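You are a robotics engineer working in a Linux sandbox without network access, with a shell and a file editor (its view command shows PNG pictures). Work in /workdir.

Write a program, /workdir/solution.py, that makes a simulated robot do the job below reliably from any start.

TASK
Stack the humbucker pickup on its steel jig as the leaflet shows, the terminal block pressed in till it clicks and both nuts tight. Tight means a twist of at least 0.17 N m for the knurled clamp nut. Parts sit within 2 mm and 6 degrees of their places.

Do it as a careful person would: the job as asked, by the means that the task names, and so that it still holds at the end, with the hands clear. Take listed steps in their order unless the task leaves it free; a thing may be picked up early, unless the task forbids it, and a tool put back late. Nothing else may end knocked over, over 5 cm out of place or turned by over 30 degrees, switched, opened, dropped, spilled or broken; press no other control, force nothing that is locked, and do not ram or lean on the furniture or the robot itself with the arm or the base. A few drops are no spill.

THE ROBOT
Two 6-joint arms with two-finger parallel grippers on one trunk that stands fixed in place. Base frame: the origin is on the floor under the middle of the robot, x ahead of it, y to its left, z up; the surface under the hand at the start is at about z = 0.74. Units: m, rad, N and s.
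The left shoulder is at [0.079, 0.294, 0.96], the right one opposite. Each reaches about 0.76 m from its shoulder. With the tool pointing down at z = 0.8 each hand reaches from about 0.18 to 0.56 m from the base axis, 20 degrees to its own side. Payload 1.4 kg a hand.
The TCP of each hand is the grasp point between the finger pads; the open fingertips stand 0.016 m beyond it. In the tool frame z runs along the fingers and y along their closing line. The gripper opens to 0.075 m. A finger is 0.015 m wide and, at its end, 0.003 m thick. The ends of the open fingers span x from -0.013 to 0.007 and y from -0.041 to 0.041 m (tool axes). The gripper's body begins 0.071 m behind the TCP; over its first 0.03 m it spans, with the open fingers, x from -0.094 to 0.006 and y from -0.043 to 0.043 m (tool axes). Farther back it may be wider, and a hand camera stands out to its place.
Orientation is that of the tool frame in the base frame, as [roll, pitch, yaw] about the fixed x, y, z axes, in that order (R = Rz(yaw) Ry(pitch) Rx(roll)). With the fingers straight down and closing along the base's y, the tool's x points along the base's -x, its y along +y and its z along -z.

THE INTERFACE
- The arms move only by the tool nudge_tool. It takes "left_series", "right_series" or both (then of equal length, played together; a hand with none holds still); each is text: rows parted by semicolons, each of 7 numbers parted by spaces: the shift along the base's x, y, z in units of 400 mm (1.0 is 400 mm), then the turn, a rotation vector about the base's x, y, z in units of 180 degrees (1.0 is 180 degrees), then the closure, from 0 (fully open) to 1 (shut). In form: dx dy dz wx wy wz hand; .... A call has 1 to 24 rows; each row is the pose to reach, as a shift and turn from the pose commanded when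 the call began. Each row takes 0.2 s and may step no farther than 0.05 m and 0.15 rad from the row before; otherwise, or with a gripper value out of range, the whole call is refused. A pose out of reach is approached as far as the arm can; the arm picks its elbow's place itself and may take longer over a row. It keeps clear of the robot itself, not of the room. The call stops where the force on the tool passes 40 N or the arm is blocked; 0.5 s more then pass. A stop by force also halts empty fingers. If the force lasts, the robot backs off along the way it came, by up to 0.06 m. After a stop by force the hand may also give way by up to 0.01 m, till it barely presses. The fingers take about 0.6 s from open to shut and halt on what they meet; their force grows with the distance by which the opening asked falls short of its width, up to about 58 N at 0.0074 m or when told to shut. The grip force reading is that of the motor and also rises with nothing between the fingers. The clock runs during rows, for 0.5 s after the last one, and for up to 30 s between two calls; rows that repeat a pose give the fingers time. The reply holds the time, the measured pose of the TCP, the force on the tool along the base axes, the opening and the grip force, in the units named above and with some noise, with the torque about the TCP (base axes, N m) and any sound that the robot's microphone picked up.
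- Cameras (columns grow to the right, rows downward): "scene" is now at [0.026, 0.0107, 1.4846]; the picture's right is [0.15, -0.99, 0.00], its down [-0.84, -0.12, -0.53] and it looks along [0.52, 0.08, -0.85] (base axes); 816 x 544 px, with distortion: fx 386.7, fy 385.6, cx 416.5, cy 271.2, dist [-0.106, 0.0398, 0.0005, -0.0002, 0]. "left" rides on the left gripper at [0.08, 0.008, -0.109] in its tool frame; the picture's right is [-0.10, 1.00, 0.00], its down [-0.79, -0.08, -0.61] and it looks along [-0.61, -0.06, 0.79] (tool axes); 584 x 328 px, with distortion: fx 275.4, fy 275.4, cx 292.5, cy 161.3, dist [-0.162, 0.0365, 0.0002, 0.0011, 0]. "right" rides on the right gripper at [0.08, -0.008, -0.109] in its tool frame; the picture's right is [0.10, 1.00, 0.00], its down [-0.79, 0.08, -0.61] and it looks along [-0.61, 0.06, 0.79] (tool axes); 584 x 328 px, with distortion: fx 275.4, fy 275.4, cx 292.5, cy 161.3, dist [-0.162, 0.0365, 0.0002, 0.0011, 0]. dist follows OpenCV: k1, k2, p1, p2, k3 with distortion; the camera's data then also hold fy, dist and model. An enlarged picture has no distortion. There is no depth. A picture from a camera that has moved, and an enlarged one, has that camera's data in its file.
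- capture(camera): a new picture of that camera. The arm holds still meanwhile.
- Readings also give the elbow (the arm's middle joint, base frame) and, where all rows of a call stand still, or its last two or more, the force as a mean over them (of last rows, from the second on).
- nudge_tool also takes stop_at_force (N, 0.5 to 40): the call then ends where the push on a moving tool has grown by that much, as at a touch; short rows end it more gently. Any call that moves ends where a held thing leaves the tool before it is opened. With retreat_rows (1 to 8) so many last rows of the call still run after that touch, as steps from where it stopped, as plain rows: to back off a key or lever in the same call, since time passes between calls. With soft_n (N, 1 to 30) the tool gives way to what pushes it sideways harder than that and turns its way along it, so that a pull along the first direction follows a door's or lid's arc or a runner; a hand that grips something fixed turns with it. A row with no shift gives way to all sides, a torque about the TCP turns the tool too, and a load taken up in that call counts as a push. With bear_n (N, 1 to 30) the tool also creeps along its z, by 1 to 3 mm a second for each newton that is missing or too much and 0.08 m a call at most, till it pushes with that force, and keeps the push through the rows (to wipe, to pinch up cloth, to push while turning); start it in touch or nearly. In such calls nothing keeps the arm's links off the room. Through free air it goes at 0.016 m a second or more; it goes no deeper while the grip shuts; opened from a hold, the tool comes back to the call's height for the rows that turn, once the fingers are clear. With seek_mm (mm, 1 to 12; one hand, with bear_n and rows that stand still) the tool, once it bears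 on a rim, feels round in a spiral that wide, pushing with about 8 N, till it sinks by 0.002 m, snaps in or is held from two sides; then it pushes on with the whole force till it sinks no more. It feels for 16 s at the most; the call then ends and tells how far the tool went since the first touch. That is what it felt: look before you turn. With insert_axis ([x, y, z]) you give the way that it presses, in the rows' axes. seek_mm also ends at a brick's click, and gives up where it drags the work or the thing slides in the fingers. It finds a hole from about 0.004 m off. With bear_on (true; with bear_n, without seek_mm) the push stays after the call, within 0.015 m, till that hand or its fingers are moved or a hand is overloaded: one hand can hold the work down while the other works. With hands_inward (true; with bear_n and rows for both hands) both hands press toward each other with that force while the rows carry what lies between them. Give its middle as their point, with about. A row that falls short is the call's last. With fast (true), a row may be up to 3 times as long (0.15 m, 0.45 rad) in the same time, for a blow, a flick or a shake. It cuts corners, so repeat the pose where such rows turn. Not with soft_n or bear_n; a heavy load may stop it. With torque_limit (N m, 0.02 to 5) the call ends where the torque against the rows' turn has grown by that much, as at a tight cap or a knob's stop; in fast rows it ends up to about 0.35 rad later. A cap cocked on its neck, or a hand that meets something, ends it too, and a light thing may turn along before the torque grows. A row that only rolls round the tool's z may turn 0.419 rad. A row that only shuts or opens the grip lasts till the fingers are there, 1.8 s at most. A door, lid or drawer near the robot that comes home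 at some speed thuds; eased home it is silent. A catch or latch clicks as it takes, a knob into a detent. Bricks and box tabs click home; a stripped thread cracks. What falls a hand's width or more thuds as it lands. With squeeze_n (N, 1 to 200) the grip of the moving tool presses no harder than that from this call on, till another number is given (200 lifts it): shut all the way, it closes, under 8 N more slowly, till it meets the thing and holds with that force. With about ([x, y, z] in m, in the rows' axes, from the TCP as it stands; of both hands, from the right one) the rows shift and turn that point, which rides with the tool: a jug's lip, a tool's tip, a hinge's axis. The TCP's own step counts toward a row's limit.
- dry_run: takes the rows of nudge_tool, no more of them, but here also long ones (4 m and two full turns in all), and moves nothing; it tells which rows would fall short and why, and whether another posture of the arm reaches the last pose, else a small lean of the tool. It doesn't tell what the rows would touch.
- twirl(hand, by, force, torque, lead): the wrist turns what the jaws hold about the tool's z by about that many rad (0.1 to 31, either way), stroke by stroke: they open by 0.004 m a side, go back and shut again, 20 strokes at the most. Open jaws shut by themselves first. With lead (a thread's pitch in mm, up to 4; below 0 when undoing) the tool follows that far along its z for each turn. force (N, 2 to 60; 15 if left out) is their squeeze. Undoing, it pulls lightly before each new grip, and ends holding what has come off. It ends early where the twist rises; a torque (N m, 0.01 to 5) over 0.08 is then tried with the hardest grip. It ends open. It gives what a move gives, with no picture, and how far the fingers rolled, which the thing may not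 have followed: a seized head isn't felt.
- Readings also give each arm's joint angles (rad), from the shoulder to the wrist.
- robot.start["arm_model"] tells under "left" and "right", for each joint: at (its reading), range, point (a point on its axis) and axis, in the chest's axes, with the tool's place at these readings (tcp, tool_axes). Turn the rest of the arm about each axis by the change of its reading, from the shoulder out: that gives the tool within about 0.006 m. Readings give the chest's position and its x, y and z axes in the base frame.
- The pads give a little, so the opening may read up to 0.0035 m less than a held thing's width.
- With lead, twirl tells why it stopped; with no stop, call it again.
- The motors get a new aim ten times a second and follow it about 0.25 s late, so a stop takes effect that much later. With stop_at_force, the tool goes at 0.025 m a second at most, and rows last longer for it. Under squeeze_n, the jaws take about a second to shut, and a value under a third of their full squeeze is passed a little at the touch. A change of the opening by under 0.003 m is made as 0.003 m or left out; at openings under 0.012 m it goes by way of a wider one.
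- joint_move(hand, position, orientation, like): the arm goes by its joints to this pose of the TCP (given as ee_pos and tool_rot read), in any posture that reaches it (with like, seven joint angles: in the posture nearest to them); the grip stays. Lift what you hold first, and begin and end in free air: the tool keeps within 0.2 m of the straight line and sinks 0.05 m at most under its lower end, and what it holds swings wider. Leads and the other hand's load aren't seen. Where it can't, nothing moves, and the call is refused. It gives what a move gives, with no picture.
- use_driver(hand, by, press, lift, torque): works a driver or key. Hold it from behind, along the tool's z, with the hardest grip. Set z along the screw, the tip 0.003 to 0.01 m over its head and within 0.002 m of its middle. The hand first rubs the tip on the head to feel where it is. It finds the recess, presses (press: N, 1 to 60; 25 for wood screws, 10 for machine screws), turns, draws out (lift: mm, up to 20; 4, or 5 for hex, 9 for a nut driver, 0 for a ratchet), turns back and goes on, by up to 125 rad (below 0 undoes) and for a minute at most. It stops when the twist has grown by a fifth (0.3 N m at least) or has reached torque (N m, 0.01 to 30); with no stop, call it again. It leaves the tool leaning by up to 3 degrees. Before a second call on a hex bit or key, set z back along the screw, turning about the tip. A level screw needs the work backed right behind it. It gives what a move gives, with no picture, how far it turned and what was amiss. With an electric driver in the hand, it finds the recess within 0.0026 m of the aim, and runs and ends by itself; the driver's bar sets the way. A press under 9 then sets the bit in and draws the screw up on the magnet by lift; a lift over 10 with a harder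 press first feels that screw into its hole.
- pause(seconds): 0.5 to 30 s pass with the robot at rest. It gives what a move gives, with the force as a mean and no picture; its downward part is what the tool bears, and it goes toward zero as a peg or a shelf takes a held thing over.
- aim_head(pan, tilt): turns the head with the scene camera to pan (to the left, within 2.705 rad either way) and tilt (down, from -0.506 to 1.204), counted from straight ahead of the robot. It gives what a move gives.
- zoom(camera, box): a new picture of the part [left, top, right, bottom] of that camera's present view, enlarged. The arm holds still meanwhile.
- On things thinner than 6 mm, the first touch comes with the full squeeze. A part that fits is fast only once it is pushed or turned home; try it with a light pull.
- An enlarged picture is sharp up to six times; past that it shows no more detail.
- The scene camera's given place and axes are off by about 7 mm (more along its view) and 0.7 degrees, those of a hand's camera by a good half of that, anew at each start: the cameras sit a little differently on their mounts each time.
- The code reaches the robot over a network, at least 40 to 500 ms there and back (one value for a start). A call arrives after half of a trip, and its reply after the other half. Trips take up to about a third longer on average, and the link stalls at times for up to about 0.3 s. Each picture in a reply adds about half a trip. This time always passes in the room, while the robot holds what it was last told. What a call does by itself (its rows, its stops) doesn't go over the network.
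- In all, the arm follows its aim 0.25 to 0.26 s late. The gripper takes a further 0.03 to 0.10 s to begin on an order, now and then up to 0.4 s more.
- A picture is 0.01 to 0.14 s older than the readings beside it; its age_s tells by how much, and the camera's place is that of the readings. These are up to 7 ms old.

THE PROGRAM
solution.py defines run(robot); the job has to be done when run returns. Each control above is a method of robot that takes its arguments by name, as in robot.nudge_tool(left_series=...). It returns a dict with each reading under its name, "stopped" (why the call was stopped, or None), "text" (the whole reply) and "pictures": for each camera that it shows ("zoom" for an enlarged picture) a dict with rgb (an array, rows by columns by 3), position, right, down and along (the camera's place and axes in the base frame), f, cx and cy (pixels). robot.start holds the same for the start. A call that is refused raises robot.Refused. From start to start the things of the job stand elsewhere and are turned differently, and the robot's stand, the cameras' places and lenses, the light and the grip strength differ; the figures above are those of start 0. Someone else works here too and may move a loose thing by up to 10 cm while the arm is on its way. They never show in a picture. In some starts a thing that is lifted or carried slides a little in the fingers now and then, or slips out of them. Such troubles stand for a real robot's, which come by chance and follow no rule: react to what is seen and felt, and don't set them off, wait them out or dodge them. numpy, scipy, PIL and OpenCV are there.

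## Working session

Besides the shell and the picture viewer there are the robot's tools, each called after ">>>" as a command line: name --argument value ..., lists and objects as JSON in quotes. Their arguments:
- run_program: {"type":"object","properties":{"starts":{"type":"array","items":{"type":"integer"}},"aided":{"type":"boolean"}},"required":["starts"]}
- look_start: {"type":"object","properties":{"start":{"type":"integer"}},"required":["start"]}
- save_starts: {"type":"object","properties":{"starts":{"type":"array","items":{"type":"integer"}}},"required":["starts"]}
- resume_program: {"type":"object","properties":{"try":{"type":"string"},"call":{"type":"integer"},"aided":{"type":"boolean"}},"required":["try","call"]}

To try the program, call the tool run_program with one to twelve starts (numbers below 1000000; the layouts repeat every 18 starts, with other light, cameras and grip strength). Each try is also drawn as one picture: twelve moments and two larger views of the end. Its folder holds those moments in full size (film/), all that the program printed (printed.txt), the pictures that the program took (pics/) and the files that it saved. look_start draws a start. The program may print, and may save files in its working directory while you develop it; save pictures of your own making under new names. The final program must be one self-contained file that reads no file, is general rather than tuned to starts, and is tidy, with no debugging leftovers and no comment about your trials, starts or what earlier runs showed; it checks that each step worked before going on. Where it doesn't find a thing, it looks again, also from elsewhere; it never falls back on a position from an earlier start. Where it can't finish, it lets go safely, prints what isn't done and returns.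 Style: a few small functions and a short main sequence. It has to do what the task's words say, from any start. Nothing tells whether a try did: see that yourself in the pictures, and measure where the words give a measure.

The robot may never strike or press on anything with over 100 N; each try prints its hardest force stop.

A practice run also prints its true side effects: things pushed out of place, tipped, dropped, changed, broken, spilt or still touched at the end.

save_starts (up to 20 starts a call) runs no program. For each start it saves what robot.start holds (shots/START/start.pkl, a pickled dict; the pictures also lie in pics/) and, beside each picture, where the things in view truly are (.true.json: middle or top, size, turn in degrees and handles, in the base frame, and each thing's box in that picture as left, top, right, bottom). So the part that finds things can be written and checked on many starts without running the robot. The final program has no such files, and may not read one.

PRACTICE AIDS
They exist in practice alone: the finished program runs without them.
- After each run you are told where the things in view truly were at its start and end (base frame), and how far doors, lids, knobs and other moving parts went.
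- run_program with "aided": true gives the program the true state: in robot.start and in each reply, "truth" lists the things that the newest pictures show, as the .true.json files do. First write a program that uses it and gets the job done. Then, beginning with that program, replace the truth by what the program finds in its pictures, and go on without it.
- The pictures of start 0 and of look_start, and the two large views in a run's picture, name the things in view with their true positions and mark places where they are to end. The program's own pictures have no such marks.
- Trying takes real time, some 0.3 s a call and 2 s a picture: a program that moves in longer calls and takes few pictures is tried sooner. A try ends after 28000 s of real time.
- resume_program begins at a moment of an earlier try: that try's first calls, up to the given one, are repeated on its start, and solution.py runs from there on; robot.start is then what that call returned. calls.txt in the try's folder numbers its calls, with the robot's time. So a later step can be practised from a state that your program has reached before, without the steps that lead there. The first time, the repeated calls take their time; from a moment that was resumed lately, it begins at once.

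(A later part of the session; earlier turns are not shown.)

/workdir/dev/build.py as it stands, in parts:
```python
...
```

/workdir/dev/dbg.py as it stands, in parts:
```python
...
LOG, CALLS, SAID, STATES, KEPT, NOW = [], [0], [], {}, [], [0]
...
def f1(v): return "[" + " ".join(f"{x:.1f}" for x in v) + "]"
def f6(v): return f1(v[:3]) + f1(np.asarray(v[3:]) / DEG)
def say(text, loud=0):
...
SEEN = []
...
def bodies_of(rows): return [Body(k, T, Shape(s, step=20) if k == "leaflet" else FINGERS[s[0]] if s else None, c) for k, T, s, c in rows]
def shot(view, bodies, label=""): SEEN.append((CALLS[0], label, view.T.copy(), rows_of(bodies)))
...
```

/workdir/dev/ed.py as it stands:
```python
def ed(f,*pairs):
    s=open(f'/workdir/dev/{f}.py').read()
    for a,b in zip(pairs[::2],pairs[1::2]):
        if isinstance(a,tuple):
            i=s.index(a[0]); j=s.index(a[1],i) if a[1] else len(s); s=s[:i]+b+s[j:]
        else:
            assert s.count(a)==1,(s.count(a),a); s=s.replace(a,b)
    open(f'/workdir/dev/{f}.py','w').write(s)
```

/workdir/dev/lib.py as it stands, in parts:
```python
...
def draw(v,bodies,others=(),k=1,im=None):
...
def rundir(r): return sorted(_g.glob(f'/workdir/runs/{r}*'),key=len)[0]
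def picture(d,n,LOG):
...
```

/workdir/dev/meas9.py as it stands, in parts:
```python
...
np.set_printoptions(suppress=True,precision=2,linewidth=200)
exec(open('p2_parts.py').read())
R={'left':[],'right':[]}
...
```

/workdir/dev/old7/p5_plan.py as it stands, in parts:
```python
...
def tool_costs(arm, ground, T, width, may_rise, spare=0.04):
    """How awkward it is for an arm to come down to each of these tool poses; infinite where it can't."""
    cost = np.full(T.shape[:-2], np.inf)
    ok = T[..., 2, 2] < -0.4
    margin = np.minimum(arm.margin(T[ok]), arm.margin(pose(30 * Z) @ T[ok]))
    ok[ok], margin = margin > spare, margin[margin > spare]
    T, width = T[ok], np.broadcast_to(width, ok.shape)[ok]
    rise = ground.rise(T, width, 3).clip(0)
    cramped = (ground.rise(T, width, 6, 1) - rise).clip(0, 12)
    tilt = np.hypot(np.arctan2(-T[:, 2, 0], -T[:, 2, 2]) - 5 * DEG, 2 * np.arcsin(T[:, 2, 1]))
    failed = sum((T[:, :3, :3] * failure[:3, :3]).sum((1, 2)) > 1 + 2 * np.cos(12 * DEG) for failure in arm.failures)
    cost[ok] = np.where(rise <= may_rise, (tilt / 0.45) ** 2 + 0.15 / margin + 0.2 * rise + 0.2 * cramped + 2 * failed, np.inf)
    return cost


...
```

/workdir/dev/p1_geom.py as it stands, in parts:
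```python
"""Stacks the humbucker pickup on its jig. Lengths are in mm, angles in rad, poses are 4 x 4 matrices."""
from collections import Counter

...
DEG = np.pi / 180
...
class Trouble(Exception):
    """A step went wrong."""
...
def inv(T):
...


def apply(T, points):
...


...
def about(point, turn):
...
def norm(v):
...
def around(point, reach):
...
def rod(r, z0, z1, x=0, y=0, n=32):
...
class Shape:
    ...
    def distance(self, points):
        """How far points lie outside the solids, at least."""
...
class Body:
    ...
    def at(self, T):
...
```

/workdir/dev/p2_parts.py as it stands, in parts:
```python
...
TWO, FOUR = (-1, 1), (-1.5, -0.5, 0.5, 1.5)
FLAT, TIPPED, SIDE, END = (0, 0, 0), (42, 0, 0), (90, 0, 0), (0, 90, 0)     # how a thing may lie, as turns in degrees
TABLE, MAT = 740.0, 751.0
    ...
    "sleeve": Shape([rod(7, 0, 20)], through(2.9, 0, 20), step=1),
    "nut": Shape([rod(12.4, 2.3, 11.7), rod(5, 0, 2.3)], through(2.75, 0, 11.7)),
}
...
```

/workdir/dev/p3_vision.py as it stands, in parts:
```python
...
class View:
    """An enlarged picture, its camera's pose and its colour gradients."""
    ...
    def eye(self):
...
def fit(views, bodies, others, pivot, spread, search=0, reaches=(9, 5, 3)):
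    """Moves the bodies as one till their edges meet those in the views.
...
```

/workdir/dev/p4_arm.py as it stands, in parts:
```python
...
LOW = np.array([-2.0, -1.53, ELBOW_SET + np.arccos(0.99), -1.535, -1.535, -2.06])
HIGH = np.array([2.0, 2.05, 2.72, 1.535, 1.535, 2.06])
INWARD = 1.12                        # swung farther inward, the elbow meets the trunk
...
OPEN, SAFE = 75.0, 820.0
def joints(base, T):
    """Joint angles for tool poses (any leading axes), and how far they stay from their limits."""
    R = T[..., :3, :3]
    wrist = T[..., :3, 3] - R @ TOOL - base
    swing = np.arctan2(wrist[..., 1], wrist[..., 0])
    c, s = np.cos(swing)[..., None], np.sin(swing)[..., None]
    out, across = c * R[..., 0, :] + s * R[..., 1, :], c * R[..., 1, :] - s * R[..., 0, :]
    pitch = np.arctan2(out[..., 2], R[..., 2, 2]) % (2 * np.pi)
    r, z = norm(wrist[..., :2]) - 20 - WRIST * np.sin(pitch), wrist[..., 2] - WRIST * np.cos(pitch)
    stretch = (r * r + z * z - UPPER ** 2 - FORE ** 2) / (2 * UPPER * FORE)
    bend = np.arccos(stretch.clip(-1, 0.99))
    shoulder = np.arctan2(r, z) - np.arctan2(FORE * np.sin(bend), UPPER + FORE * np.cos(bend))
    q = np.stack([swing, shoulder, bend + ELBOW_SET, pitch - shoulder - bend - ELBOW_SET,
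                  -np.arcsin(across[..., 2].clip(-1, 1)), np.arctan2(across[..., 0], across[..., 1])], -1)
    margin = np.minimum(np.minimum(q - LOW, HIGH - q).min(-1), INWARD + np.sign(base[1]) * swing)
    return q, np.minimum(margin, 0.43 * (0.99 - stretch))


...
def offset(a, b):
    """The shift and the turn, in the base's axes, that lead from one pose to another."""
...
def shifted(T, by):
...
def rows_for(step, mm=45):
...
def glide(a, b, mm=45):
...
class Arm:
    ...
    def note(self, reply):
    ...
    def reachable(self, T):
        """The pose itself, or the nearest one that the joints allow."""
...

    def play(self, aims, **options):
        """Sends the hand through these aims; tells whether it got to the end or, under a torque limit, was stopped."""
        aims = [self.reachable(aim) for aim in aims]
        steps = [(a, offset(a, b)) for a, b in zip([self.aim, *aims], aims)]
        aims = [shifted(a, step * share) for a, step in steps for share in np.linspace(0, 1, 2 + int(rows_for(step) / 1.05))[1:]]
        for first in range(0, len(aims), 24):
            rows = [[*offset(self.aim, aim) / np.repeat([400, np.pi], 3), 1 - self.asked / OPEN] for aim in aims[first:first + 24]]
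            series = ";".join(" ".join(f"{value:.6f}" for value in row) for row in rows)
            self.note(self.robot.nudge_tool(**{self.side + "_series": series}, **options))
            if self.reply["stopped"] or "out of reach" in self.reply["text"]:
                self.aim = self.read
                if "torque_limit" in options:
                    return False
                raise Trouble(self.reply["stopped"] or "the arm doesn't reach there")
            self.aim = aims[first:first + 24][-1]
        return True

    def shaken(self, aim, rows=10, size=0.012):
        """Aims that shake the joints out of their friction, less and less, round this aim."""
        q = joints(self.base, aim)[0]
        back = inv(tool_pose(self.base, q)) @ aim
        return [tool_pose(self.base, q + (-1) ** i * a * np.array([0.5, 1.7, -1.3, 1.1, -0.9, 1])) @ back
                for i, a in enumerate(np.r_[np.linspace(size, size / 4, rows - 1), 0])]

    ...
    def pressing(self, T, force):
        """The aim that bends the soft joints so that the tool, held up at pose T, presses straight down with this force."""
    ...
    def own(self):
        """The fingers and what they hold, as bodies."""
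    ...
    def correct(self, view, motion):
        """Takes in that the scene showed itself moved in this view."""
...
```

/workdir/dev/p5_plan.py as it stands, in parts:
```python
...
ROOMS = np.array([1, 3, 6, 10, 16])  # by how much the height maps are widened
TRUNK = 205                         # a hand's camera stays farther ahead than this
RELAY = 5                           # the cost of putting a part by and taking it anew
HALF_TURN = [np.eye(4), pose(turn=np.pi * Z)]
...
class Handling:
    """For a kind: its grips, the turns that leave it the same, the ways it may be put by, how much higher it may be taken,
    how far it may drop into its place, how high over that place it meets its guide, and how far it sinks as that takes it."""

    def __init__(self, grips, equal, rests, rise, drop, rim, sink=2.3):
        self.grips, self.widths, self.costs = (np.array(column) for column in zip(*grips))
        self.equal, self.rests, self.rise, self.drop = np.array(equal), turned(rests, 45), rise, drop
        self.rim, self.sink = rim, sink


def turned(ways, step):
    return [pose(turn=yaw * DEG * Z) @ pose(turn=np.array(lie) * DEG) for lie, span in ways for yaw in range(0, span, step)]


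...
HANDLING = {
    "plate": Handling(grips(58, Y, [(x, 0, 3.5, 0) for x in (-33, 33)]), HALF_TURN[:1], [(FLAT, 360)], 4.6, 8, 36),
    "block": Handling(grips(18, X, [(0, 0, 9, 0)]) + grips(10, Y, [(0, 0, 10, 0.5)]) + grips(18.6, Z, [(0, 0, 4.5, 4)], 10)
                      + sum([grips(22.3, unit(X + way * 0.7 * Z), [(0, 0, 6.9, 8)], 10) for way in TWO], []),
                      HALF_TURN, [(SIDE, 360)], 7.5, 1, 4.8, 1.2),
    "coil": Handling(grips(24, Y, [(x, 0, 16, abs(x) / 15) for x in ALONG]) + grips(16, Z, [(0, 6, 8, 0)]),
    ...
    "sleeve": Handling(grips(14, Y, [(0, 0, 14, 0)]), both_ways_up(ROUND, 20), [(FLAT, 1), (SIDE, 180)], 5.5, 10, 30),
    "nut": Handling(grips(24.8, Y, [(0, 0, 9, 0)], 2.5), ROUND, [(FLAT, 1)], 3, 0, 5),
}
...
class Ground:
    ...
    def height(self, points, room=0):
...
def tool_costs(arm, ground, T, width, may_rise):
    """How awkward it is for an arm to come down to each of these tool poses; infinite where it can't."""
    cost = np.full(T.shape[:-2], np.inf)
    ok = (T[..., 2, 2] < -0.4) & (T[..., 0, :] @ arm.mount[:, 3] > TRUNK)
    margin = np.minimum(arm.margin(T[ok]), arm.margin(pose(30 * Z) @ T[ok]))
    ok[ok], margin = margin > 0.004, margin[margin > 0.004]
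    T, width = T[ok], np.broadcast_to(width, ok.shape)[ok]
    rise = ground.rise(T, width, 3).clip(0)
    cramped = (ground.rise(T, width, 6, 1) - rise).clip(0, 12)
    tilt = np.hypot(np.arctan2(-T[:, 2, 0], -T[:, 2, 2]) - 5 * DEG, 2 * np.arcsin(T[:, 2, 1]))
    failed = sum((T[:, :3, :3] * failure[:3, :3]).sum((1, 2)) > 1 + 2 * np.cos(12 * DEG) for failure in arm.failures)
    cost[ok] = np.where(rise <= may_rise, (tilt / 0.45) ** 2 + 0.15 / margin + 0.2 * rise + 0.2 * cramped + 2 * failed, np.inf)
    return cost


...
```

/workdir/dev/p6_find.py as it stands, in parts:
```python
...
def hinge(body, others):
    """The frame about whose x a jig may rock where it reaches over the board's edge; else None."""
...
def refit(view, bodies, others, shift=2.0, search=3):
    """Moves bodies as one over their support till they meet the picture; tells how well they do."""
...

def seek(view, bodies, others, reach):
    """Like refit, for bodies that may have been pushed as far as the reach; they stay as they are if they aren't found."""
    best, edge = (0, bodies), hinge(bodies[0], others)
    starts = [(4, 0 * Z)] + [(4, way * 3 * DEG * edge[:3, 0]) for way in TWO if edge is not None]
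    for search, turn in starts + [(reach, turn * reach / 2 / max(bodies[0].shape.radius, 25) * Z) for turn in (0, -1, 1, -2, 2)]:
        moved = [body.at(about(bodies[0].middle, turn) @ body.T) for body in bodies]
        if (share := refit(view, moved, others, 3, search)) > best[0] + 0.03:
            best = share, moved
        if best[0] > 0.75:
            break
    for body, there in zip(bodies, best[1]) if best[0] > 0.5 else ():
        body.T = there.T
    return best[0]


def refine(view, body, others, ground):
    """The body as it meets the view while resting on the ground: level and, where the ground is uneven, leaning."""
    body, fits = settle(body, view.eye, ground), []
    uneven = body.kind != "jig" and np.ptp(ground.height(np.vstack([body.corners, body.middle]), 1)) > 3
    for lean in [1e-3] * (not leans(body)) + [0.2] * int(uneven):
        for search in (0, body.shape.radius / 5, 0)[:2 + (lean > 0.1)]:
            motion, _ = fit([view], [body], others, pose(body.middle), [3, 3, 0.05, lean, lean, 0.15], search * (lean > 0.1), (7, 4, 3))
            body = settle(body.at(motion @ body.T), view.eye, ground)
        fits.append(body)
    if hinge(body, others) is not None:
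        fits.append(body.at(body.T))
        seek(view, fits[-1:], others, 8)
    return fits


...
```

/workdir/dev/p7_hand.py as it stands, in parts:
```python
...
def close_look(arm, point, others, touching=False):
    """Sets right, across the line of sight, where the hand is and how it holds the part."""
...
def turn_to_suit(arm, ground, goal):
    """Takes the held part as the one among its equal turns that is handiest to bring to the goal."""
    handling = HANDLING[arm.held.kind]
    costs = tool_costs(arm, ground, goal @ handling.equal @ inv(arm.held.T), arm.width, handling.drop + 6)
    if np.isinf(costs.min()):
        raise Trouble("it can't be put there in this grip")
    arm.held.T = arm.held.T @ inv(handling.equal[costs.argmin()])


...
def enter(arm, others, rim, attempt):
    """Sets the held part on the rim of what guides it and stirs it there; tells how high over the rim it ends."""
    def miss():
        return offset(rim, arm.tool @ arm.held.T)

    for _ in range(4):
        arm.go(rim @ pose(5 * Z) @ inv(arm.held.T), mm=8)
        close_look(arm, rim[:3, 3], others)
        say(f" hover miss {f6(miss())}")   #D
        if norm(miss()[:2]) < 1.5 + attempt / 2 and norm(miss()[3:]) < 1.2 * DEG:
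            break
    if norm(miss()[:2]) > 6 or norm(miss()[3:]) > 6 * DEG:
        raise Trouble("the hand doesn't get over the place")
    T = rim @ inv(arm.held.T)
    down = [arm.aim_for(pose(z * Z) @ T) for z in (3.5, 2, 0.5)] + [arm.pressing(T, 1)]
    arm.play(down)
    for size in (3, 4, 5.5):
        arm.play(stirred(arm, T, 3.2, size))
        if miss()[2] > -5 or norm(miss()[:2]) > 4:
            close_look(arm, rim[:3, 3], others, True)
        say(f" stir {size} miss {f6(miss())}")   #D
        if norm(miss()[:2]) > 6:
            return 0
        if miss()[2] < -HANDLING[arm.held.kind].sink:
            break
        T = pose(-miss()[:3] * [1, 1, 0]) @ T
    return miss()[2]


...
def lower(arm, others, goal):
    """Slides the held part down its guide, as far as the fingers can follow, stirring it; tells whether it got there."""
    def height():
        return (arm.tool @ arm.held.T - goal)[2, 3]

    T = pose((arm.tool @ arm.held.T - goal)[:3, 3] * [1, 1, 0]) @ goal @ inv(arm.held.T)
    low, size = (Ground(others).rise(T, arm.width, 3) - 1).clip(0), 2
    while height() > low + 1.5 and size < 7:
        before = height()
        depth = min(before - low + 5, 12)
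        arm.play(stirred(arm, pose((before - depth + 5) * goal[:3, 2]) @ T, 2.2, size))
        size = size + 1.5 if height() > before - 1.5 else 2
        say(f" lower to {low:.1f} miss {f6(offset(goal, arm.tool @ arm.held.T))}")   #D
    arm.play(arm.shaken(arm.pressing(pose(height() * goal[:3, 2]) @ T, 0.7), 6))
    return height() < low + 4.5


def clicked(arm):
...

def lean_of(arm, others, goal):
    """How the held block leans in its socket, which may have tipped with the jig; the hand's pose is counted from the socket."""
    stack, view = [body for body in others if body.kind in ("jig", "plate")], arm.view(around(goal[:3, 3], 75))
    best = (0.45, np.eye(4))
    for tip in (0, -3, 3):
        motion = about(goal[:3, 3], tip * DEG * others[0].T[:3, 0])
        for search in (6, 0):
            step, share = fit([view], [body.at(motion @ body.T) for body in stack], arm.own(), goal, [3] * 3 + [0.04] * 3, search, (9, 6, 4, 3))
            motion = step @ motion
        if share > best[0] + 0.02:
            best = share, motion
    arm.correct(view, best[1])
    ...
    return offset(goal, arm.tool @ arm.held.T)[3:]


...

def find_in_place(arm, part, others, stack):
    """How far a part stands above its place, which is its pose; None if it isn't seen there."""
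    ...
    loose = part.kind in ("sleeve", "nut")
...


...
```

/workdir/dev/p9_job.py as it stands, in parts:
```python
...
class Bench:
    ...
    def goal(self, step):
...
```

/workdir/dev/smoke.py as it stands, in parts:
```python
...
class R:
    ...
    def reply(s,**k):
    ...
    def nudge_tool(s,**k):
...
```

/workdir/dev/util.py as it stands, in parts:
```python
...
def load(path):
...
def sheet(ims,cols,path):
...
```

```bash
cd /workdir/dev; mkdir -p old10; cp p*.py dbg.py old10/; python - <<'E'
from ed import ed
ed('p1_geom','from collections import Counter','import re\nfrom collections import Counter')
ed('p2_parts','rod(5, 0, 2.3)','rod(8, 0, 2.3)')
ed('p4_arm','HIGH = np.array([2.0, 2.05, 2.72,','HIGH = np.array([2.0, 2.05, 2.9,',
'''"""Joint angles for tool poses (any leading axes), and how far they stay from their limits."""''',
'''"""Joint angles for tool poses (any leading axes), and how far the arm stays from their limits and from the trunk."""''',
'''    return q, np.minimum(margin, 0.43 * (0.99 - stretch))''',
'''    room = np.minimum(T[..., 0, :] @ [80, 0, -109, 1] - 215, norm(T[..., :2, :] @ [-44, 0, -110, 1]) - 235)
    return q, np.minimum(np.minimum(margin, room / 400), 0.43 * (0.99 - stretch))''',
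('    def play(self, aims','    def shaken('),
'''    def send(self, aims, **options):
        """Sends one call's rows; tells why it didn't get to the end. From a row that is out of reach it steps back."""
        rows = [[*offset(self.aim, aim) / np.repeat([400, np.pi], 3), 1 - self.asked / OPEN] for aim in aims]
        series = ";".join(" ".join(f"{value:.6f}" for value in row) for row in rows)
        self.note(self.robot.nudge_tool(**{self.side + "_series": series}, **options))
        if self.reply["stopped"]:
            self.aim = self.read
            return self.reply["stopped"]
        short = re.search(r"out of reach\\D*(\\d+)", self.reply["text"])
        before, self.aim = [self.aim, *aims][:int(short[1]) + 1 if short else None][-2:]
        if short and norm(offset(before, self.aim)) > 1e-6:
            self.send([before]) if aims[1:] else None
        return short and "the arm doesn't reach there"

    def play(self, aims, **options):
        """Sends the hand through these aims; tells whether it got to the end or, under a torque limit, was stopped."""
        aims = [self.reachable(aim) for aim in aims]
        steps = [(a, offset(a, b)) for a, b in zip([self.aim, *aims], aims)]
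        aims = [shifted(a, step * share) for a, step in steps for share in np.linspace(0, 1, 2 + int(rows_for(step) / 1.05))[1:]]
        for first in range(0, len(aims), 24):
            if reason := self.send(aims[first:first + 24], **options):
                if "torque_limit" in options:
                    return False
                raise Trouble(reason)
        return True

''')
ed('p4_arm','''        if short and norm(offset(before, self.aim)) > 1e-6:
            self.send([before]) if aims[1:] else None
''','''        if short and aims[1:]:
            self.send([before])
''')
ed('p5_plan','TRUNK = 205                         # a hand\'s camera stays farther ahead than this\n','',
'    ok = (T[..., 2, 2] < -0.4) & (T[..., 0, :] @ arm.mount[:, 3] > TRUNK)','    ok = T[..., 2, 2] < -0.4',
('    """For a kind: its grips','def turned('),
'''    """For a kind: its grips, the turns that leave it the same, the ways it may be put by, how much higher it may be taken,
    how far it may drop into its place, how high over that place it meets its guide, how far it sinks as that takes it,
    and how far it may be stirred on the guide's rim without slipping off."""

    def __init__(self, grips, equal, rests, rise, drop, rim, sink=2.3, stir=5.5):
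        self.grips, self.widths, self.costs = (np.array(column) for column in zip(*grips))
        self.equal, self.rests, self.rise, self.drop = np.array(equal), turned(rests, 45), rise, drop
        self.rim, self.sink, self.stir = rim, sink, stir


''',
'7.5, 1, 4.8, 1.2)','7.5, 1, 4.8, 1.2, 4.5)',
'[(FLAT, 1)], 3, 0, 5),','[(FLAT, 1)], 3, 0, 5, 3.7, 4.5),')
ed('p6_find',('def seek(','def refine('),
'''def sunk_in(body, board):
    """Whether a body would reach into the board or the table."""
    points = apply(body.T, body.shape.points)
    over = board.shape.distance(apply(inv(board.T), points) * [1, 1, 0]) < 0.1
    return (points[:, 2] < np.where(over, MAT, TABLE) - 2.5).any()


def seek(view, bodies, others, reach):
    """Like refit, for bodies that may have been pushed as far as the reach; they stay as they are if they aren't found."""
    best, edge = (0, bodies), hinge(bodies[0], others)
    close = [(0, 0 * Z), (4, 0 * Z)] + [(4, way * 3 * DEG * edge[:3, 0]) for way in TWO if edge is not None]
    wide = [(reach, turn * reach / 2 / max(bodies[0].shape.radius, 25) * Z) for turn in (0, -1, 1, -2, 2)]
    for count, (search, turn) in enumerate(close + wide, 1):
        moved = [body.at(about(bodies[0].middle, turn) @ body.T) for body in bodies]
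        share = refit(view, moved, others, 3, search)
        if share > best[0] + 0.03 and (edge is None or not sunk_in(moved[0], others[0])):
            best = share, moved
        if best[0] > (0.9 if count < len(close) else 0.75):
            break
    for body, there in zip(bodies, best[1]) if best[0] > 0.5 else ():
        body.T = there.T
    return best[0]


''')
ed('p7_hand',
'''        close_look(arm, rim[:3, 3], others)
        say(f" hover''','''        if arm.held.kind == "block":
            socket_look(arm, others, rim)
        close_look(arm, rim[:3, 3], others)
        say(f" hover''',
'''    T = rim @ inv(arm.held.T)
    down =''','''    handling, T = HANDLING[arm.held.kind], rim @ inv(arm.held.T)
    down =''',
'for size in (3, 4, 5.5):','for size in (3, 4, handling.stir):',
'''        if norm(miss()[:2]) > 6:
            return 0
        if miss()[2] < -HANDLING[arm.held.kind].sink:
            break
''','''        sunk = miss()[2] < -handling.sink
        if norm(miss()[:2]) > (handling.stir - 0.5 if sunk else 6):
            return 0
        if sunk:
            break
''',
'''    return height() < low + 4.5''','''    handling = HANDLING[arm.held.kind]
    return height() < low + min(4.5, handling.rim - handling.sink + 0.5)''',
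('def lean_of(','def find_in_place('),
'''def socket_look(arm, others, goal):
    """How the held block is off a pose at its socket, which may have tipped with the jig; the hand's pose is counted from there."""
    stack, view = [body for body in others if body.kind in ("jig", "plate")], arm.view(around(goal[:3, 3], 75))
    best = (0.45, np.eye(4))
    for tip in (0, -3, 3):
        motion = about(goal[:3, 3], tip * DEG * others[0].T[:3, 0])
        for search in (6, 0):
            step, share = fit([view], [body.at(motion @ body.T) for body in stack], arm.own(), goal, [3] * 3 + [0.04] * 3, search, (9, 6, 4, 3))
            motion = step @ motion
        if share > best[0] + 0.02:
            best = share, motion
    arm.correct(view, best[1])
    shot(view, others + arm.own(), "lean"); say(f"  lean {best[0]:.2f} {f6(offset(np.eye(4), inv(goal) @ arm.tool @ arm.held.T))}")   #D
    return offset(goal, arm.tool @ arm.held.T)


def press_home(arm, others, goal):
    """Pushes the held block down, harder and harder, keeping it straight in its socket; tells whether it clicks."""
    start, error = arm.tool, arm.error
    for count, force in enumerate((7, 11, 15, 19, 23, 26, 29, 29)):
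        miss, lean = np.split(socket_look(arm, others, goal), 2)
        if not count and (norm(miss[:2]) > 3.5 or miss[2] > 3.6):      # its pins are not in the socket
            break
        T = about((arm.tool @ arm.held.T)[:3, 3], -0.8 * lean / max(1, norm(lean) / (5 * DEG))) @ arm.tool
        arm.play([arm.pressing(T, force - short) for short in (3, 2, 1, 0, 0)])
        say(f" press {force} miss {f6(offset(goal, arm.tool @ arm.held.T))} F {arm.reply[arm.side + '_contact_force']}")   #D
        if clicked(arm) or norm(offset(goal, arm.tool @ arm.held.T)[:3]) > 12:
            break
    arm.error = error
    arm.play(glide(arm.aim, arm.pressing(start, 1), 12))
    return clicked(arm)


''')
E
for r in 027_start26 027_start28 027_start35 027_start39; do echo $r; grep -E "hover|stir|lean|press|snap|TROUBLE" ../runs/$r/said.txt | cut -c1-110 | head -24; done
```

```text
027_start26
43  hover miss [-0.5 -0.3 7.7][-0.0 0.1 -0.3]
46  stir 3 miss [-4.2 0.3 1.2][-0.1 1.0 -0.1]
48  stir 4 miss [-3.0 0.1 0.7][0.0 1.6 -0.1]
50  stir 5.5 miss [-1.6 0.3 1.8][-0.3 1.9 -0.0]
52  hover miss [-0.6 0.1 5.5][0.2 0.1 -0.2]
55  stir 3 miss [-3.6 -0.6 0.8][0.1 0.7 -0.5]
57  stir 4 miss [-0.4 -1.0 1.1][-0.9 0.8 0.1]
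59  stir 5.5 miss [-0.6 -0.5 1.7][-0.7 0.5 0.0]
61  hover miss [-1.8 1.7 4.3][-0.1 0.1 0.2]
64  stir 3 miss [-2.8 1.1 2.3][0.6 0.6 -0.2]
66  stir 4 miss [-2.1 0.3 0.2][0.5 1.3 0.2]
68  stir 5.5 miss [0.3 -0.6 2.1][0.4 1.0 0.1]
70  hover miss [-2.0 -0.1 1.5][0.3 0.2 -0.1]
73  stir 3 miss [-1.6 -0.7 1.3][-0.0 0.7 -0.3]
75  stir 4 miss [0.3 -0.4 2.1][-0.3 0.3 0.0]
77  stir 5.5 miss [-1.7 3.4 1.3][-0.1 0.7 0.4]
79  hover miss [-1.8 1.4 3.4][0.3 0.1 -0.2]
82  stir 3 miss [0.3 -0.4 2.9][-0.1 0.1 -0.1]
84  stir 4 miss [0.1 -0.1 3.1][-0.1 0.1 -0.1]
86  stir 5.5 miss [-1.3 -0.6 2.9][-0.6 -0.1 0.3]
88  hover miss [-2.7 0.8 2.8][0.3 0.3 -0.0]
91  stir 3 miss [-3.2 0.3 -2.4][0.3 0.9 -0.2]
98 TROUBLE 1: it doesn't go in
127  hover miss [-0.9 1.4 2.5][0.1 0.2 0.0]
027_start28
43  hover miss [0.4 0.2 2.8][0.1 0.2 0.0]
45  stir 3 miss [-0.5 0.2 -8.2][0.1 0.4 -0.3]
92  hover miss [-0.4 -0.2 2.8][0.3 0.1 -0.0]
95  stir 3 miss [-1.8 -1.3 -3.5][-1.2 0.4 0.3]
96   lean 0.80 [0.1 -1.1 1.7][-1.3 -1.0 -0.9]
97  press 7 miss [-3.4 -1.2 -2.5][-0.7 0.8 0.1] F [0.4, 1.2, 5.3]
98   lean 0.76 [0.0 -0.9 1.9][-6.2 2.3 0.1]
99  press 11 miss [-4.1 0.0 -1.7][-0.4 3.4 0.5] F [0.6, 0.5, 10.1]
100   lean 0.79 [-0.1 -0.8 1.2][-3.8 1.8 0.1]
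101  press 15 miss [-2.8 -2.3 -2.1][-0.7 0.8 0.2] F [-1.0, 1.2, 13.5]
102   lean 0.78 [-0.2 -1.0 1.3][-1.2 -0.2 -0.1]
103   ! ['heard: snap'] snap
103  press 19 miss [-2.2 -0.5 -1.4][-0.5 0.6 0.4] F [1.8, 2.1, 16.5]
104   lean 0.84 [-0.1 -0.4 0.3][-0.6 -0.1 0.1]
027_start35
43  hover miss [0.2 0.8 4.4][0.2 0.2 0.1]
45  stir 3 miss [-0.3 0.6 -9.5][0.1 0.3 -0.0]
90  hover miss [2.0 -1.0 3.9][-0.4 -2.0 -0.4]
92  hover miss [-0.3 0.8 4.5][0.4 -0.6 -0.4]
95  stir 3 miss [-0.4 -0.1 0.2][1.3 1.3 -0.0]
97  stir 4 miss [-0.1 -1.7 -0.7][1.9 1.3 -0.0]
99  stir 5.5 miss [1.9 -0.5 0.0][1.6 0.0 -0.2]
101  hover miss [-0.8 1.6 2.9][0.9 0.4 0.3]
104  stir 3 miss [0.3 -0.4 -0.9][0.5 -0.2 -0.1]
106  stir 4 miss [-0.3 -1.8 -1.2][0.0 0.1 -0.3]
108  stir 5.5 miss [-1.5 5.0 -5.9][1.0 -0.1 -0.4]
109   lean 0.84 [-5.8 5.3 -0.7][0.8 0.3 -0.5]
110  press 7 miss [-2.0 8.2 -3.3][0.5 -0.7 -0.2] F [1.0, 0.7, 6.4]
111   lean 0.82 [-5.9 5.4 -0.6][-1.8 0.9 -0.7]
112  press 11 miss [-2.0 7.7 -1.8][-0.5 0.5 0.3] F [0.0, 0.6, 10.4]
113   lean 0.82 [-5.8 5.7 -0.6][-0.9 0.1 0.9]
114  press 15 miss [-2.2 7.5 -1.5][-0.3 0.5 0.3] F [-1.1, -0.1, 13.2]
115   lean 0.84 [-5.9 5.5 -0.6][-0.7 0.3 0.4]
116  press 19 miss [-1.8 8.3 -1.4][-0.3 0.6 0.4] F [0.5, 1.0, 18.0]
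117   lean 0.87 [-5.9 5.6 -0.7][-0.7 0.3 0.4]
118  press 23 miss [-2.2 8.3 -1.9][-0.2 0.7 0.3] F [2.5, -0.1, 22.1]
119   lean 0.85 [-5.9 5.6 -0.7][-0.7 0.3 0.4]
120  press 26 miss [-3.6 8.3 -2.3][-0.2 1.1 0.6] F [1.2, 0.9, 24.7]
121   lean 0.87 [-5.6 5.9 -0.6][-0.7 0.4 1.3]
027_start39
43  hover miss [-0.9 0.1 5.9][-0.1 -0.2 -0.1]
45  stir 3 miss [-1.7 0.1 -10.8][0.2 0.9 -0.0]
56 TROUBLE 2: it is not where it was
85  hover miss [0.2 -0.3 4.0][0.2 0.1 -0.3]
88  stir 3 miss [-1.3 0.1 -3.3][-0.3 0.5 -0.5]
89   lean 0.83 [-0.3 -0.9 1.7][-0.4 -0.5 -0.6]
90  press 7 miss [-1.4 -0.2 0.4][-0.4 0.2 -0.4] F [1.0, -1.0, 4.4]
91   lean 0.75 [-0.2 -0.8 1.5][2.9 -0.5 0.0]
92  press 11 miss [-2.2 0.7 -0.4][0.2 -0.2 0.0] F [-0.9, 0.2, 10.0]
93   lean 0.85 [0.0 -0.4 1.2][-2.3 -0.2 0.4]
94  press 15 miss [-1.3 -0.1 -0.0][-0.4 0.1 -0.1] F [0.8, -0.6, 14.1]
95   lean 0.76 [-0.2 -0.8 1.1][2.8 -0.5 -0.3]
96   ! ['heard: snap'] snap
96  press 19 miss [-0.5 2.4 -1.0][0.3 -0.7 0.2] F [-0.5, 0.8, 14.6]
97   lean 0.83 [-0.0 -0.2 0.3][-1.8 0.1 0.4]
```

```bash
cd /workdir/dev; export OMP_NUM_THREADS=1 OPENBLAS_NUM_THREADS=1; python - <<'E'
from ed import ed
ed('p7_hand','            socket_look(arm, others, rim)','            socket_look(arm, others, rim, 0.003)',
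'def socket_look(arm, others, goal):','def socket_look(arm, others, goal, lean=0.04):',
'''    for tip in (0, -3, 3):
        motion = about(goal[:3, 3], tip * DEG * others[0].T[:3, 0])''','''    for tip in (0, -1.3, 1.3):
        motion = about(goal[:3, 3], tip * lean * others[0].T[:3, 0])''',
'[3] * 3 + [0.04] * 3, search, (9, 6, 4, 3))','[3] * 3 + [lean] * 3, search, (9, 6, 4, 3))')
E
python build.py; grep -E "bearings|wide" ../runs/027_start26/said.txt | cut -c1-150 | head; python - <<'E'
from t_m import *
r='027_start26'; d=rundir(r); LOG,SEEN,S,K=pickle.load(open(d+'/log.pkl','rb'))
prev=None
for n,l,T,rows in SEEN:
    B=bodies_of(rows); jig=[b for b in B if b.kind=='jig']
    if not jig: continue
    if l=='wide' and prev is not None:
        v=View(picture(d,n,LOG),T); j=Body('jig',prev.copy()); oth=[b for b in B if b.kind!='jig']
        s=seek(v,[j],oth,12); print(n,l,'before',f1(prev[:3,2]/DEG),'rec',f1(jig[0].T[:3,2]/DEG),'new',round(s,2),f1(j.T[:3,2]/DEG),f1(j.T[:3,3]), sunk_in(jig[0],oth[0]))
    prev=jig[0].T
E
```

```text
1847 lines
20 bearings left 0.77 [-16.3 12.9 -0.8][0.0 3.8 1.5] jig up [-2.1 0.0 57.3]
29 bearings right 0.81 [-17.3 7.2 -0.4][3.1 -0.8 -0.5] jig up [-1.8 0.0 57.3]
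41  wide 0.79 0.85 stack [3.8 0.7 0.8][0.1 -7.5 0.2] err [-15.1 14.9 -2.4][0.7 3.9 1.5] miss [-2.6 0.2 49.4][0.2 0.8 0.2]
125  wide 0.81 0.97 stack [1.3 0.1 1.4][0.0 -3.1 0.3] err [-15.2 14.0 0.2][0.8 4.0 1.7] miss [-1.4 0.0 52.1][0.2 0.5 0.3]
175  wide 0.76 0.86 stack [0.1 -0.2 -0.1][-0.0 0.2 -0.6] err [-10.4 14.7 -3.0][-0.2 4.1 1.3] miss [2.5 2.8 18.7][0.0 0.5 0.1]
41 wide before [-1.8 0.0 57.3] rec [-9.3 -0.1 56.5] new 0.7 [-2.7 0.0 57.2] [398.2 76.9 750.2] True
125 wide before [-1.1 0.0 57.3] rec [-4.2 -0.0 57.1] new 0.97 [-4.2 -0.0 57.1] [397.7 76.7 751.7] False
175 wide before [-1.8 0.0 57.3] rec [-1.6 0.0 57.3] new 0.87 [-1.6 0.0 57.3] [397.1 77.3 749.9] False
```

```bash
cd /workdir/dev; export OMP_NUM_THREADS=1 OPENBLAS_NUM_THREADS=1; python - <<'E'
from t_m import *
r='027_start26'; d=rundir(r); LOG,SEEN,S,K=pickle.load(open(d+'/log.pkl','rb'))
prev=None; ims=[]
for n,l,T,rows in SEEN:
    B=bodies_of(rows); jig=[b for b in B if b.kind=='jig']
    if not jig: continue
    if l=='wide' and prev is not None and n==41:
        v=View(picture(d,n,LOG),T); j=Body('jig',prev.copy()); oth=[b for b in B if b.kind!='jig']
        s=seek(v,[j],oth,12)
        for jj in (j,jig[0]):
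            ims.append(np.ascontiguousarray(draw(v,[jj],oth,k=1.5)[::-1,::-1]))
    prev=jig[0].T
sheet(ims,2,'/tmp/a.png')
E
```

```text
(no output)
```

View /tmp/a.png

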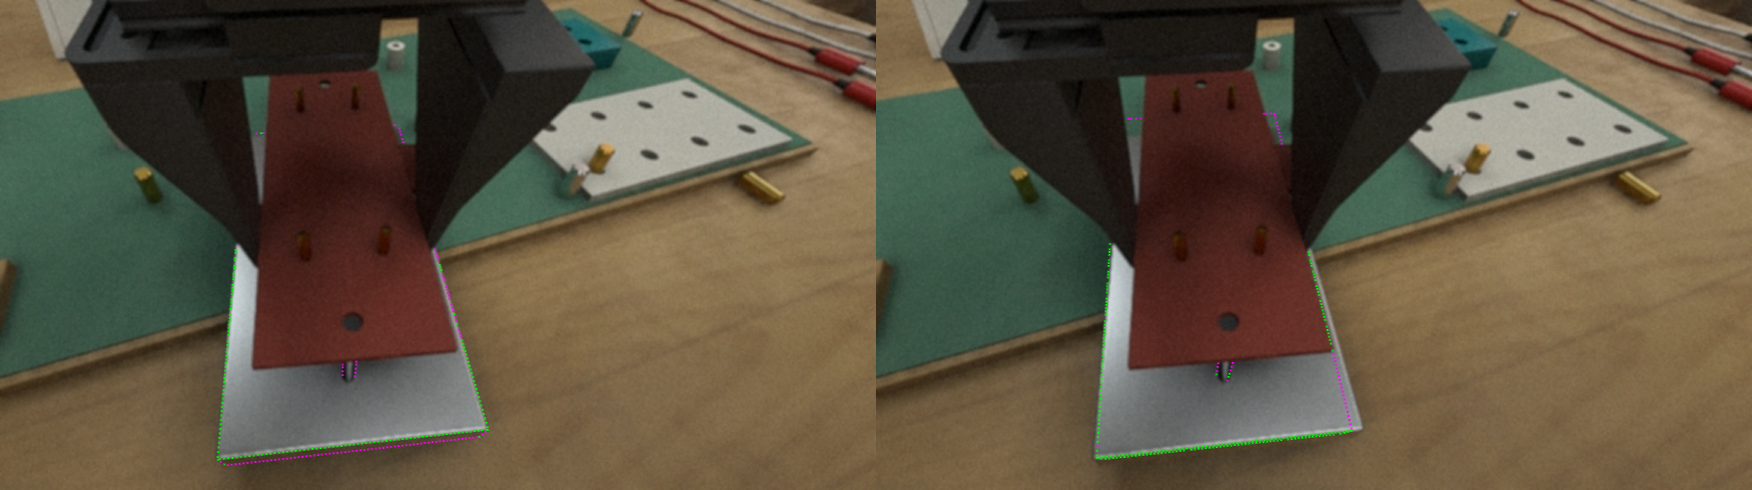

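```bash
cd /workdir/dev; export OMP_NUM_THREADS=1 OPENBLAS_NUM_THREADS=1; python - <<'E'
from ed import ed
ed('dbg','    if loud: print(','    if loud and (text.startswith(("TROUBLE", "Trace")) or "File " in text): print(')
E
python build.py; (time python smoke.py 0) 2>&1 | tail -8; (time python t_plan.py 16 3 8 10 12) 2>&1 | tail -30 | cut -c1-200
```

```text
1847 lines
1954 TROUBLE 17: the nut doesn't get tight t4754
2176 TROUBLE 17: the nut doesn't get tight t5298
2400 TROUBLE 17: the nut doesn't get tight t5846
Not done, as the nut doesn't get tight: nut, nut.

real	0m45.682s
user	0m44.735s
sys	0m0.928s
16: bl L15c30 L-35>55 | coc L34c12>45 | co L35c8>35 | 15s
3: bl L40c42 R-35>55 | coc L35s20c18 L10>10 | pob R50c22 L-0>0 | pob R50c22 L-0>0 | pob R50c22 L15>15 | sl R40c7>40 | 35s
8: bl L25c30 R-35>53 | cob L31/-18c8>25 | pob R51c22 L-0>2 | 23s
10: bl L40c43 R-35>55 | pos R-35c17 L10>10 | nu R40c6>40 | 24s
12: bl L-20c36 L-35>56 | coc L40c27T L5>9 | pob L35c8>35 | pos L35c6>34 | co L35c9>39 | 16s

real	0m59.811s
user	1m49.902s
sys	0m3.298s
```

>>> run_program --starts '[52,57,66,53]'

```text
start 52: the program ran to its end; ended at 1921 s after 784 calls; force stops 0; side effects: none; picture: runs/028_start52/film.png
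truly, at the start (base frame, m): potting jig middle [0.475, 0.25, 0.776], turned -90.0 degrees; pickup base plate middle [0.425, 0.47, 0.768], turned -90.0 degrees; pole piece middle [0.402, 0.28, 0.762], turned 103.0 degrees; pole piece middle [0.39, 0.331, 0.751], turned 56.0 degrees; pole piece middle [0.425, 0.141, 0.762], turned 20.0 degrees; pole piece middle [0.388, 0.103, 0.751], turned 158.0 degrees; pickup coil middle [0.525, 0.49, 0.759], turned -93.0 degrees; pole piece middle [0.491, 0.103, 0.762], turned -17.0 degrees; pole piece middle [0.388, -0.028, 0.751], turned -148.0 degrees; pole piece middle [0.499, 0.002, 0.762], turned -14.0 degrees; pole piece middle [0.504, 0.046, 0.762], turned -173.0 degrees; pickup cover middle [0.555, 0.04, 0.761], turned -93.0 degrees; clamp sleeve middle [0.634, 0.228, 0.761], turned 82.0 degrees; clamp sleeve middle [0.628, 0.082, 0.761], turned 63.0 degrees; knurled clamp nut middle [0.625, 0.281, 0.757], turned 74.0 degrees; knurled clamp nut middle [0.578, 0.409, 0.757], turned -27.0 degrees
truly, at the end (base frame, m): potting jig middle [0.474, 0.25, 0.776], turned -90.0 degrees; pickup base plate middle [0.464, 0.25, 0.773], turned -90.0 degrees; pickup coil middle [0.46, 0.25, 0.776], turned -90.0 degrees; pole piece middle [0.461, 0.278, 0.779], turned 103.0 degrees; pole piece middle [0.46, 0.24, 0.779], turned -155.0 degrees; pole piece middle [0.46, 0.26, 0.779], turned 39.0 degrees; pole piece middle [0.46, 0.222, 0.779], turned 47.0 degrees; pickup coil middle [0.487, 0.25, 0.776], turned 90.0 degrees; pole piece middle [0.487, 0.221, 0.779], turned 151.0 degrees; pole piece middle [0.487, 0.278, 0.779], turned -89.0 degrees; pole piece middle [0.486, 0.24, 0.779], turned -34.0 degrees; pole piece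 middle [0.486, 0.259, 0.779], turned -141.0 degrees; pickup cover middle [0.474, 0.249, 0.778], turned -91.0 degrees; clamp sleeve middle [0.475, 0.317, 0.781], turned 159.0 degrees; clamp sleeve middle [0.474, 0.185, 0.781], turned 10.0 degrees; knurled clamp nut middle [0.474, 0.184, 0.797], turned 25.0 degrees
39 TROUBLE 1: stopped in row 9 (left hand): the held thing left the tool; the commanded pose is now the measured one t105
377 TROUBLE 12: it is not where it was t923
634 TROUBLE 17: it is not where it was t1553
Done: the pickup is stacked, the terminal block has clicked and both nuts are tight.

start 57: the program ran to its end; ended at 2048 s after 829 calls; force stops 0; side effects: none; picture: runs/028_start57/film.png
truly, at the start (base frame, m): potting jig middle [0.475, 0.05, 0.776], turned -90.0 degrees; pickup base plate middle [0.426, 0.27, 0.768], turned -90.0 degrees; pickup coil middle [0.622, 0.304, 0.759], turned -74.0 degrees; pole piece middle [0.381, -0.097, 0.745], turned 90.0 degrees; pole piece middle [0.382, -0.134, 0.745], turned 90.0 degrees; pole piece middle [0.382, -0.21, 0.745], turned -91.0 degrees; pole piece middle [0.502, -0.172, 0.762], turned -13.0 degrees; pickup coil middle [0.529, 0.271, 0.759], turned 91.0 degrees; pole piece middle [0.388, -0.034, 0.751], turned -46.0 degrees; pole piece middle [0.467, -0.145, 0.763], turned 39.0 degrees; pole piece middle [0.569, -0.263, 0.762], turned -109.0 degrees; pole piece middle [0.463, -0.077, 0.762], turned -72.0 degrees; pickup cover middle [0.555, -0.16, 0.761], turned -93.0 degrees; clamp sleeve middle [0.626, -0.01, 0.761], turned -32.0 degrees; clamp sleeve middle [0.635, 0.158, 0.761], turned -119.0 degrees; knurled clamp nut middle [0.555, 0.01, 0.757],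 turned 34.0 degrees
truly, at the end (base frame, m): potting jig middle [0.475, 0.05, 0.776], turned -90.0 degrees; pickup base plate middle [0.465, 0.051, 0.773], turned -90.0 degrees; pickup coil middle [0.461, 0.051, 0.776], turned -91.0 degrees; pole piece middle [0.461, 0.04, 0.779], turned -126.0 degrees; pole piece middle [0.461, 0.06, 0.779], turned 52.0 degrees; pole piece middle [0.461, 0.021, 0.779], turned -101.0 degrees; pole piece middle [0.461, 0.078, 0.779], turned 22.0 degrees; pickup coil middle [0.487, 0.05, 0.776], turned 90.0 degrees; pole piece middle [0.487, 0.078, 0.779], turned -52.0 degrees; pole piece middle [0.487, 0.021, 0.779], turned 128.0 degrees; pole piece middle [0.486, 0.059, 0.779], turned -78.0 degrees; pole piece middle [0.486, 0.04, 0.779], turned -52.0 degrees; pickup cover middle [0.474, 0.049, 0.778], turned -90.0 degrees; clamp sleeve middle [0.474, -0.015, 0.781], turned 33.0 degrees; clamp sleeve middle [0.475, 0.117, 0.781], turned -25.0 degrees; knurled clamp nut middle [0.475, 0.116, 0.797], turned -46.0 degrees
120 TROUBLE 3: stopped in row 6 (left hand): the held thing left the tool; the commanded pose is now the measured one t309
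474 TROUBLE 14: it is not where it was t1166
Done: the pickup is stacked, the terminal block has clicked and both nuts are tight.

start 66: the program ran to its end; ended at 2892 s after 1197 calls; force stops 0; side effects: none; picture: runs/028_start66/film.png
truly, at the start (base frame, m): potting jig middle [0.402, 0.234, 0.774], turned -45.0 degrees; pickup base plate middle [0.426, 0.47, 0.768], turned -90.0 degrees; pickup coil middle [0.607, 0.597, 0.752], turned 173.0 degrees; pole piece middle [0.615, 0.016, 0.762], turned -128.0 degrees; pole piece middle [0.388, -0.029, 0.751], turned 24.0 degrees; pole piece middle [0.502, 0.074, 0.762], turned 57.0 degrees; pole piece middle [0.49, 0.008, 0.762], turned 40.0 degrees; pickup coil middle [0.546, 0.483, 0.759], turned -130.0 degrees; pole piece middle [0.409, -0.076, 0.751], turned -122.0 degrees; pole piece middle [0.483, -0.069, 0.762], turned -71.0 degrees; pole piece middle [0.508, -0.079, 0.751], turned 165.0 degrees; pole piece middle [0.388, 0.009, 0.751], turned 92.0 degrees; pickup cover middle [0.555, 0.04, 0.761], turned -93.0 degrees; clamp sleeve middle [0.548, 0.343, 0.761], turned 124.0 degrees; clamp sleeve middle [0.612, 0.056, 0.761], turned -158.0 degrees; knurled clamp nut middle [0.63, 0.253, 0.757], turned 146.0 degrees
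truly, at the end (base frame, m): potting jig middle [0.394, 0.231, 0.774], turned -46.0 degrees; pickup base plate middle [0.387, 0.224, 0.77], turned -46.0 degrees; pickup coil middle [0.384, 0.222, 0.773], turned 134.0 degrees; pole piece middle [0.402, 0.202, 0.778], turned 162.0 degrees; pole piece middle [0.363, 0.243, 0.774], turned -80.0 degrees; pole piece middle [0.376, 0.229, 0.775], turned 111.0 degrees; pole piece middle [0.389, 0.215, 0.777], turned 1.0 degrees; pickup coil middle [0.402, 0.24, 0.775], turned 134.0 degrees; pole piece middle [0.394, 0.247, 0.777], turned -33.0 degrees; pole piece middle [0.421, 0.22, 0.78], turned -116.0 degrees; pole piece middle [0.408, 0.233, 0.779], turned 105.0 degrees; pole piece middle [0.381, 0.261, 0.776], turned 4.0 degrees; pickup cover middle [0.393, 0.231, 0.775], turned -46.0 degrees; clamp sleeve middle [0.348, 0.278, 0.774], turned 28.0 degrees; clamp sleeve middle [0.302, 0.196, 0.75], turned -77.0 degrees; knurled clamp nut middle [0.555, 0.23, 0.757], turned 149.0 degrees
167 TROUBLE 3: it is not in the grip as it should be t417
186 TROUBLE 3: it is not in the grip as it should be t469
234 TROUBLE 4: it is not in the grip as it should be t594
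579 TROUBLE 14: it is not in the grip as it should be t1367
674 TROUBLE 14: it doesn't go in t1600
777 TROUBLE 14: it doesn't go in t1851
810 TROUBLE 14: the jig is not where it was t1924
915 TROUBLE 14: it doesn't go in t2182
1020 TROUBLE 14: it doesn't go in t2453
1120 TROUBLE 14: it doesn't go in t2701
1154 TROUBLE 14: the jig is not where it was t2784
1188 TROUBLE 14: the jig is not where it was t2863
Not done, as the jig is not where it was: sleeve, sleeve, nut, nut.

start 53: the program ran to its end; ended at 1953 s after 717 calls; force stops 0; side effects: none; picture: runs/028_start53/film.png
truly, at the start (base frame, m): potting jig middle [0.436, 0.063, 0.776], turned -34.0 degrees; pickup base plate middle [0.426, 0.27, 0.768], turned -90.0 degrees; pickup coil middle [0.572, 0.311, 0.759], turned 85.0 degrees; pole piece middle [0.495, -0.208, 0.762], turned -170.0 degrees; pole piece middle [0.386, -0.08, 0.751], turned 39.0 degrees; pole piece middle [0.631, -0.202, 0.762], turned -128.0 degrees; pole piece middle [0.453, -0.053, 0.762], turned -140.0 degrees; pickup coil middle [0.525, 0.29, 0.759], turned -93.0 degrees; pole piece middle [0.48, -0.054, 0.762], turned 47.0 degrees; pole piece middle [0.488, -0.141, 0.762], turned -172.0 degrees; pole piece middle [0.562, -0.268, 0.762], turned -113.0 degrees; pole piece middle [0.413, -0.068, 0.762], turned 97.0 degrees; pickup cover middle [0.555, -0.16, 0.761], turned -93.0 degrees; clamp sleeve middle [0.632, 0.138, 0.761], turned -31.0 degrees; clamp sleeve middle [0.602, -0.038, 0.761], turned -43.0 degrees; knurled clamp nut middle [0.575, 0.116, 0.757], turned -56.0 degrees
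truly, at the end (base frame, m): potting jig middle [0.436, 0.063, 0.776], turned -34.0 degrees; pickup base plate middle [0.43, 0.055, 0.773], turned -34.0 degrees; pickup coil middle [0.428, 0.052, 0.776], turned -35.0 degrees; pole piece middle [0.436, 0.046, 0.779], turned -152.0 degrees; pole piece middle [0.405, 0.068, 0.779], turned -4.0 degrees; pole piece middle [0.452, 0.036, 0.779], turned -121.0 degrees; pole piece middle [0.42, 0.057, 0.779], turned -166.0 degrees; pickup coil middle [0.443, 0.074, 0.776], turned 145.0 degrees; pole piece middle [0.451, 0.068, 0.779], turned 26.0 degrees; pole piece middle [0.435, 0.079, 0.779], turned -168.0 degrees; pole piece middle [0.466, 0.057, 0.779], turned -105.0 degrees; pole piece middle [0.42, 0.09, 0.779], turned 70.0 degrees; pickup cover middle [0.437, 0.063, 0.778], turned 146.0 degrees; clamp sleeve middle [0.38, 0.101, 0.781], turned -88.0 degrees; clamp sleeve middle [0.49, 0.027, 0.781], turned -91.0 degrees; knurled clamp nut middle [0.381, 0.1, 0.797], turned 38.0 degrees
424 TROUBLE 16: it is not where it was t1149
Done: the pickup is stacked, the terminal block has clicked and both nuts are tight.
```

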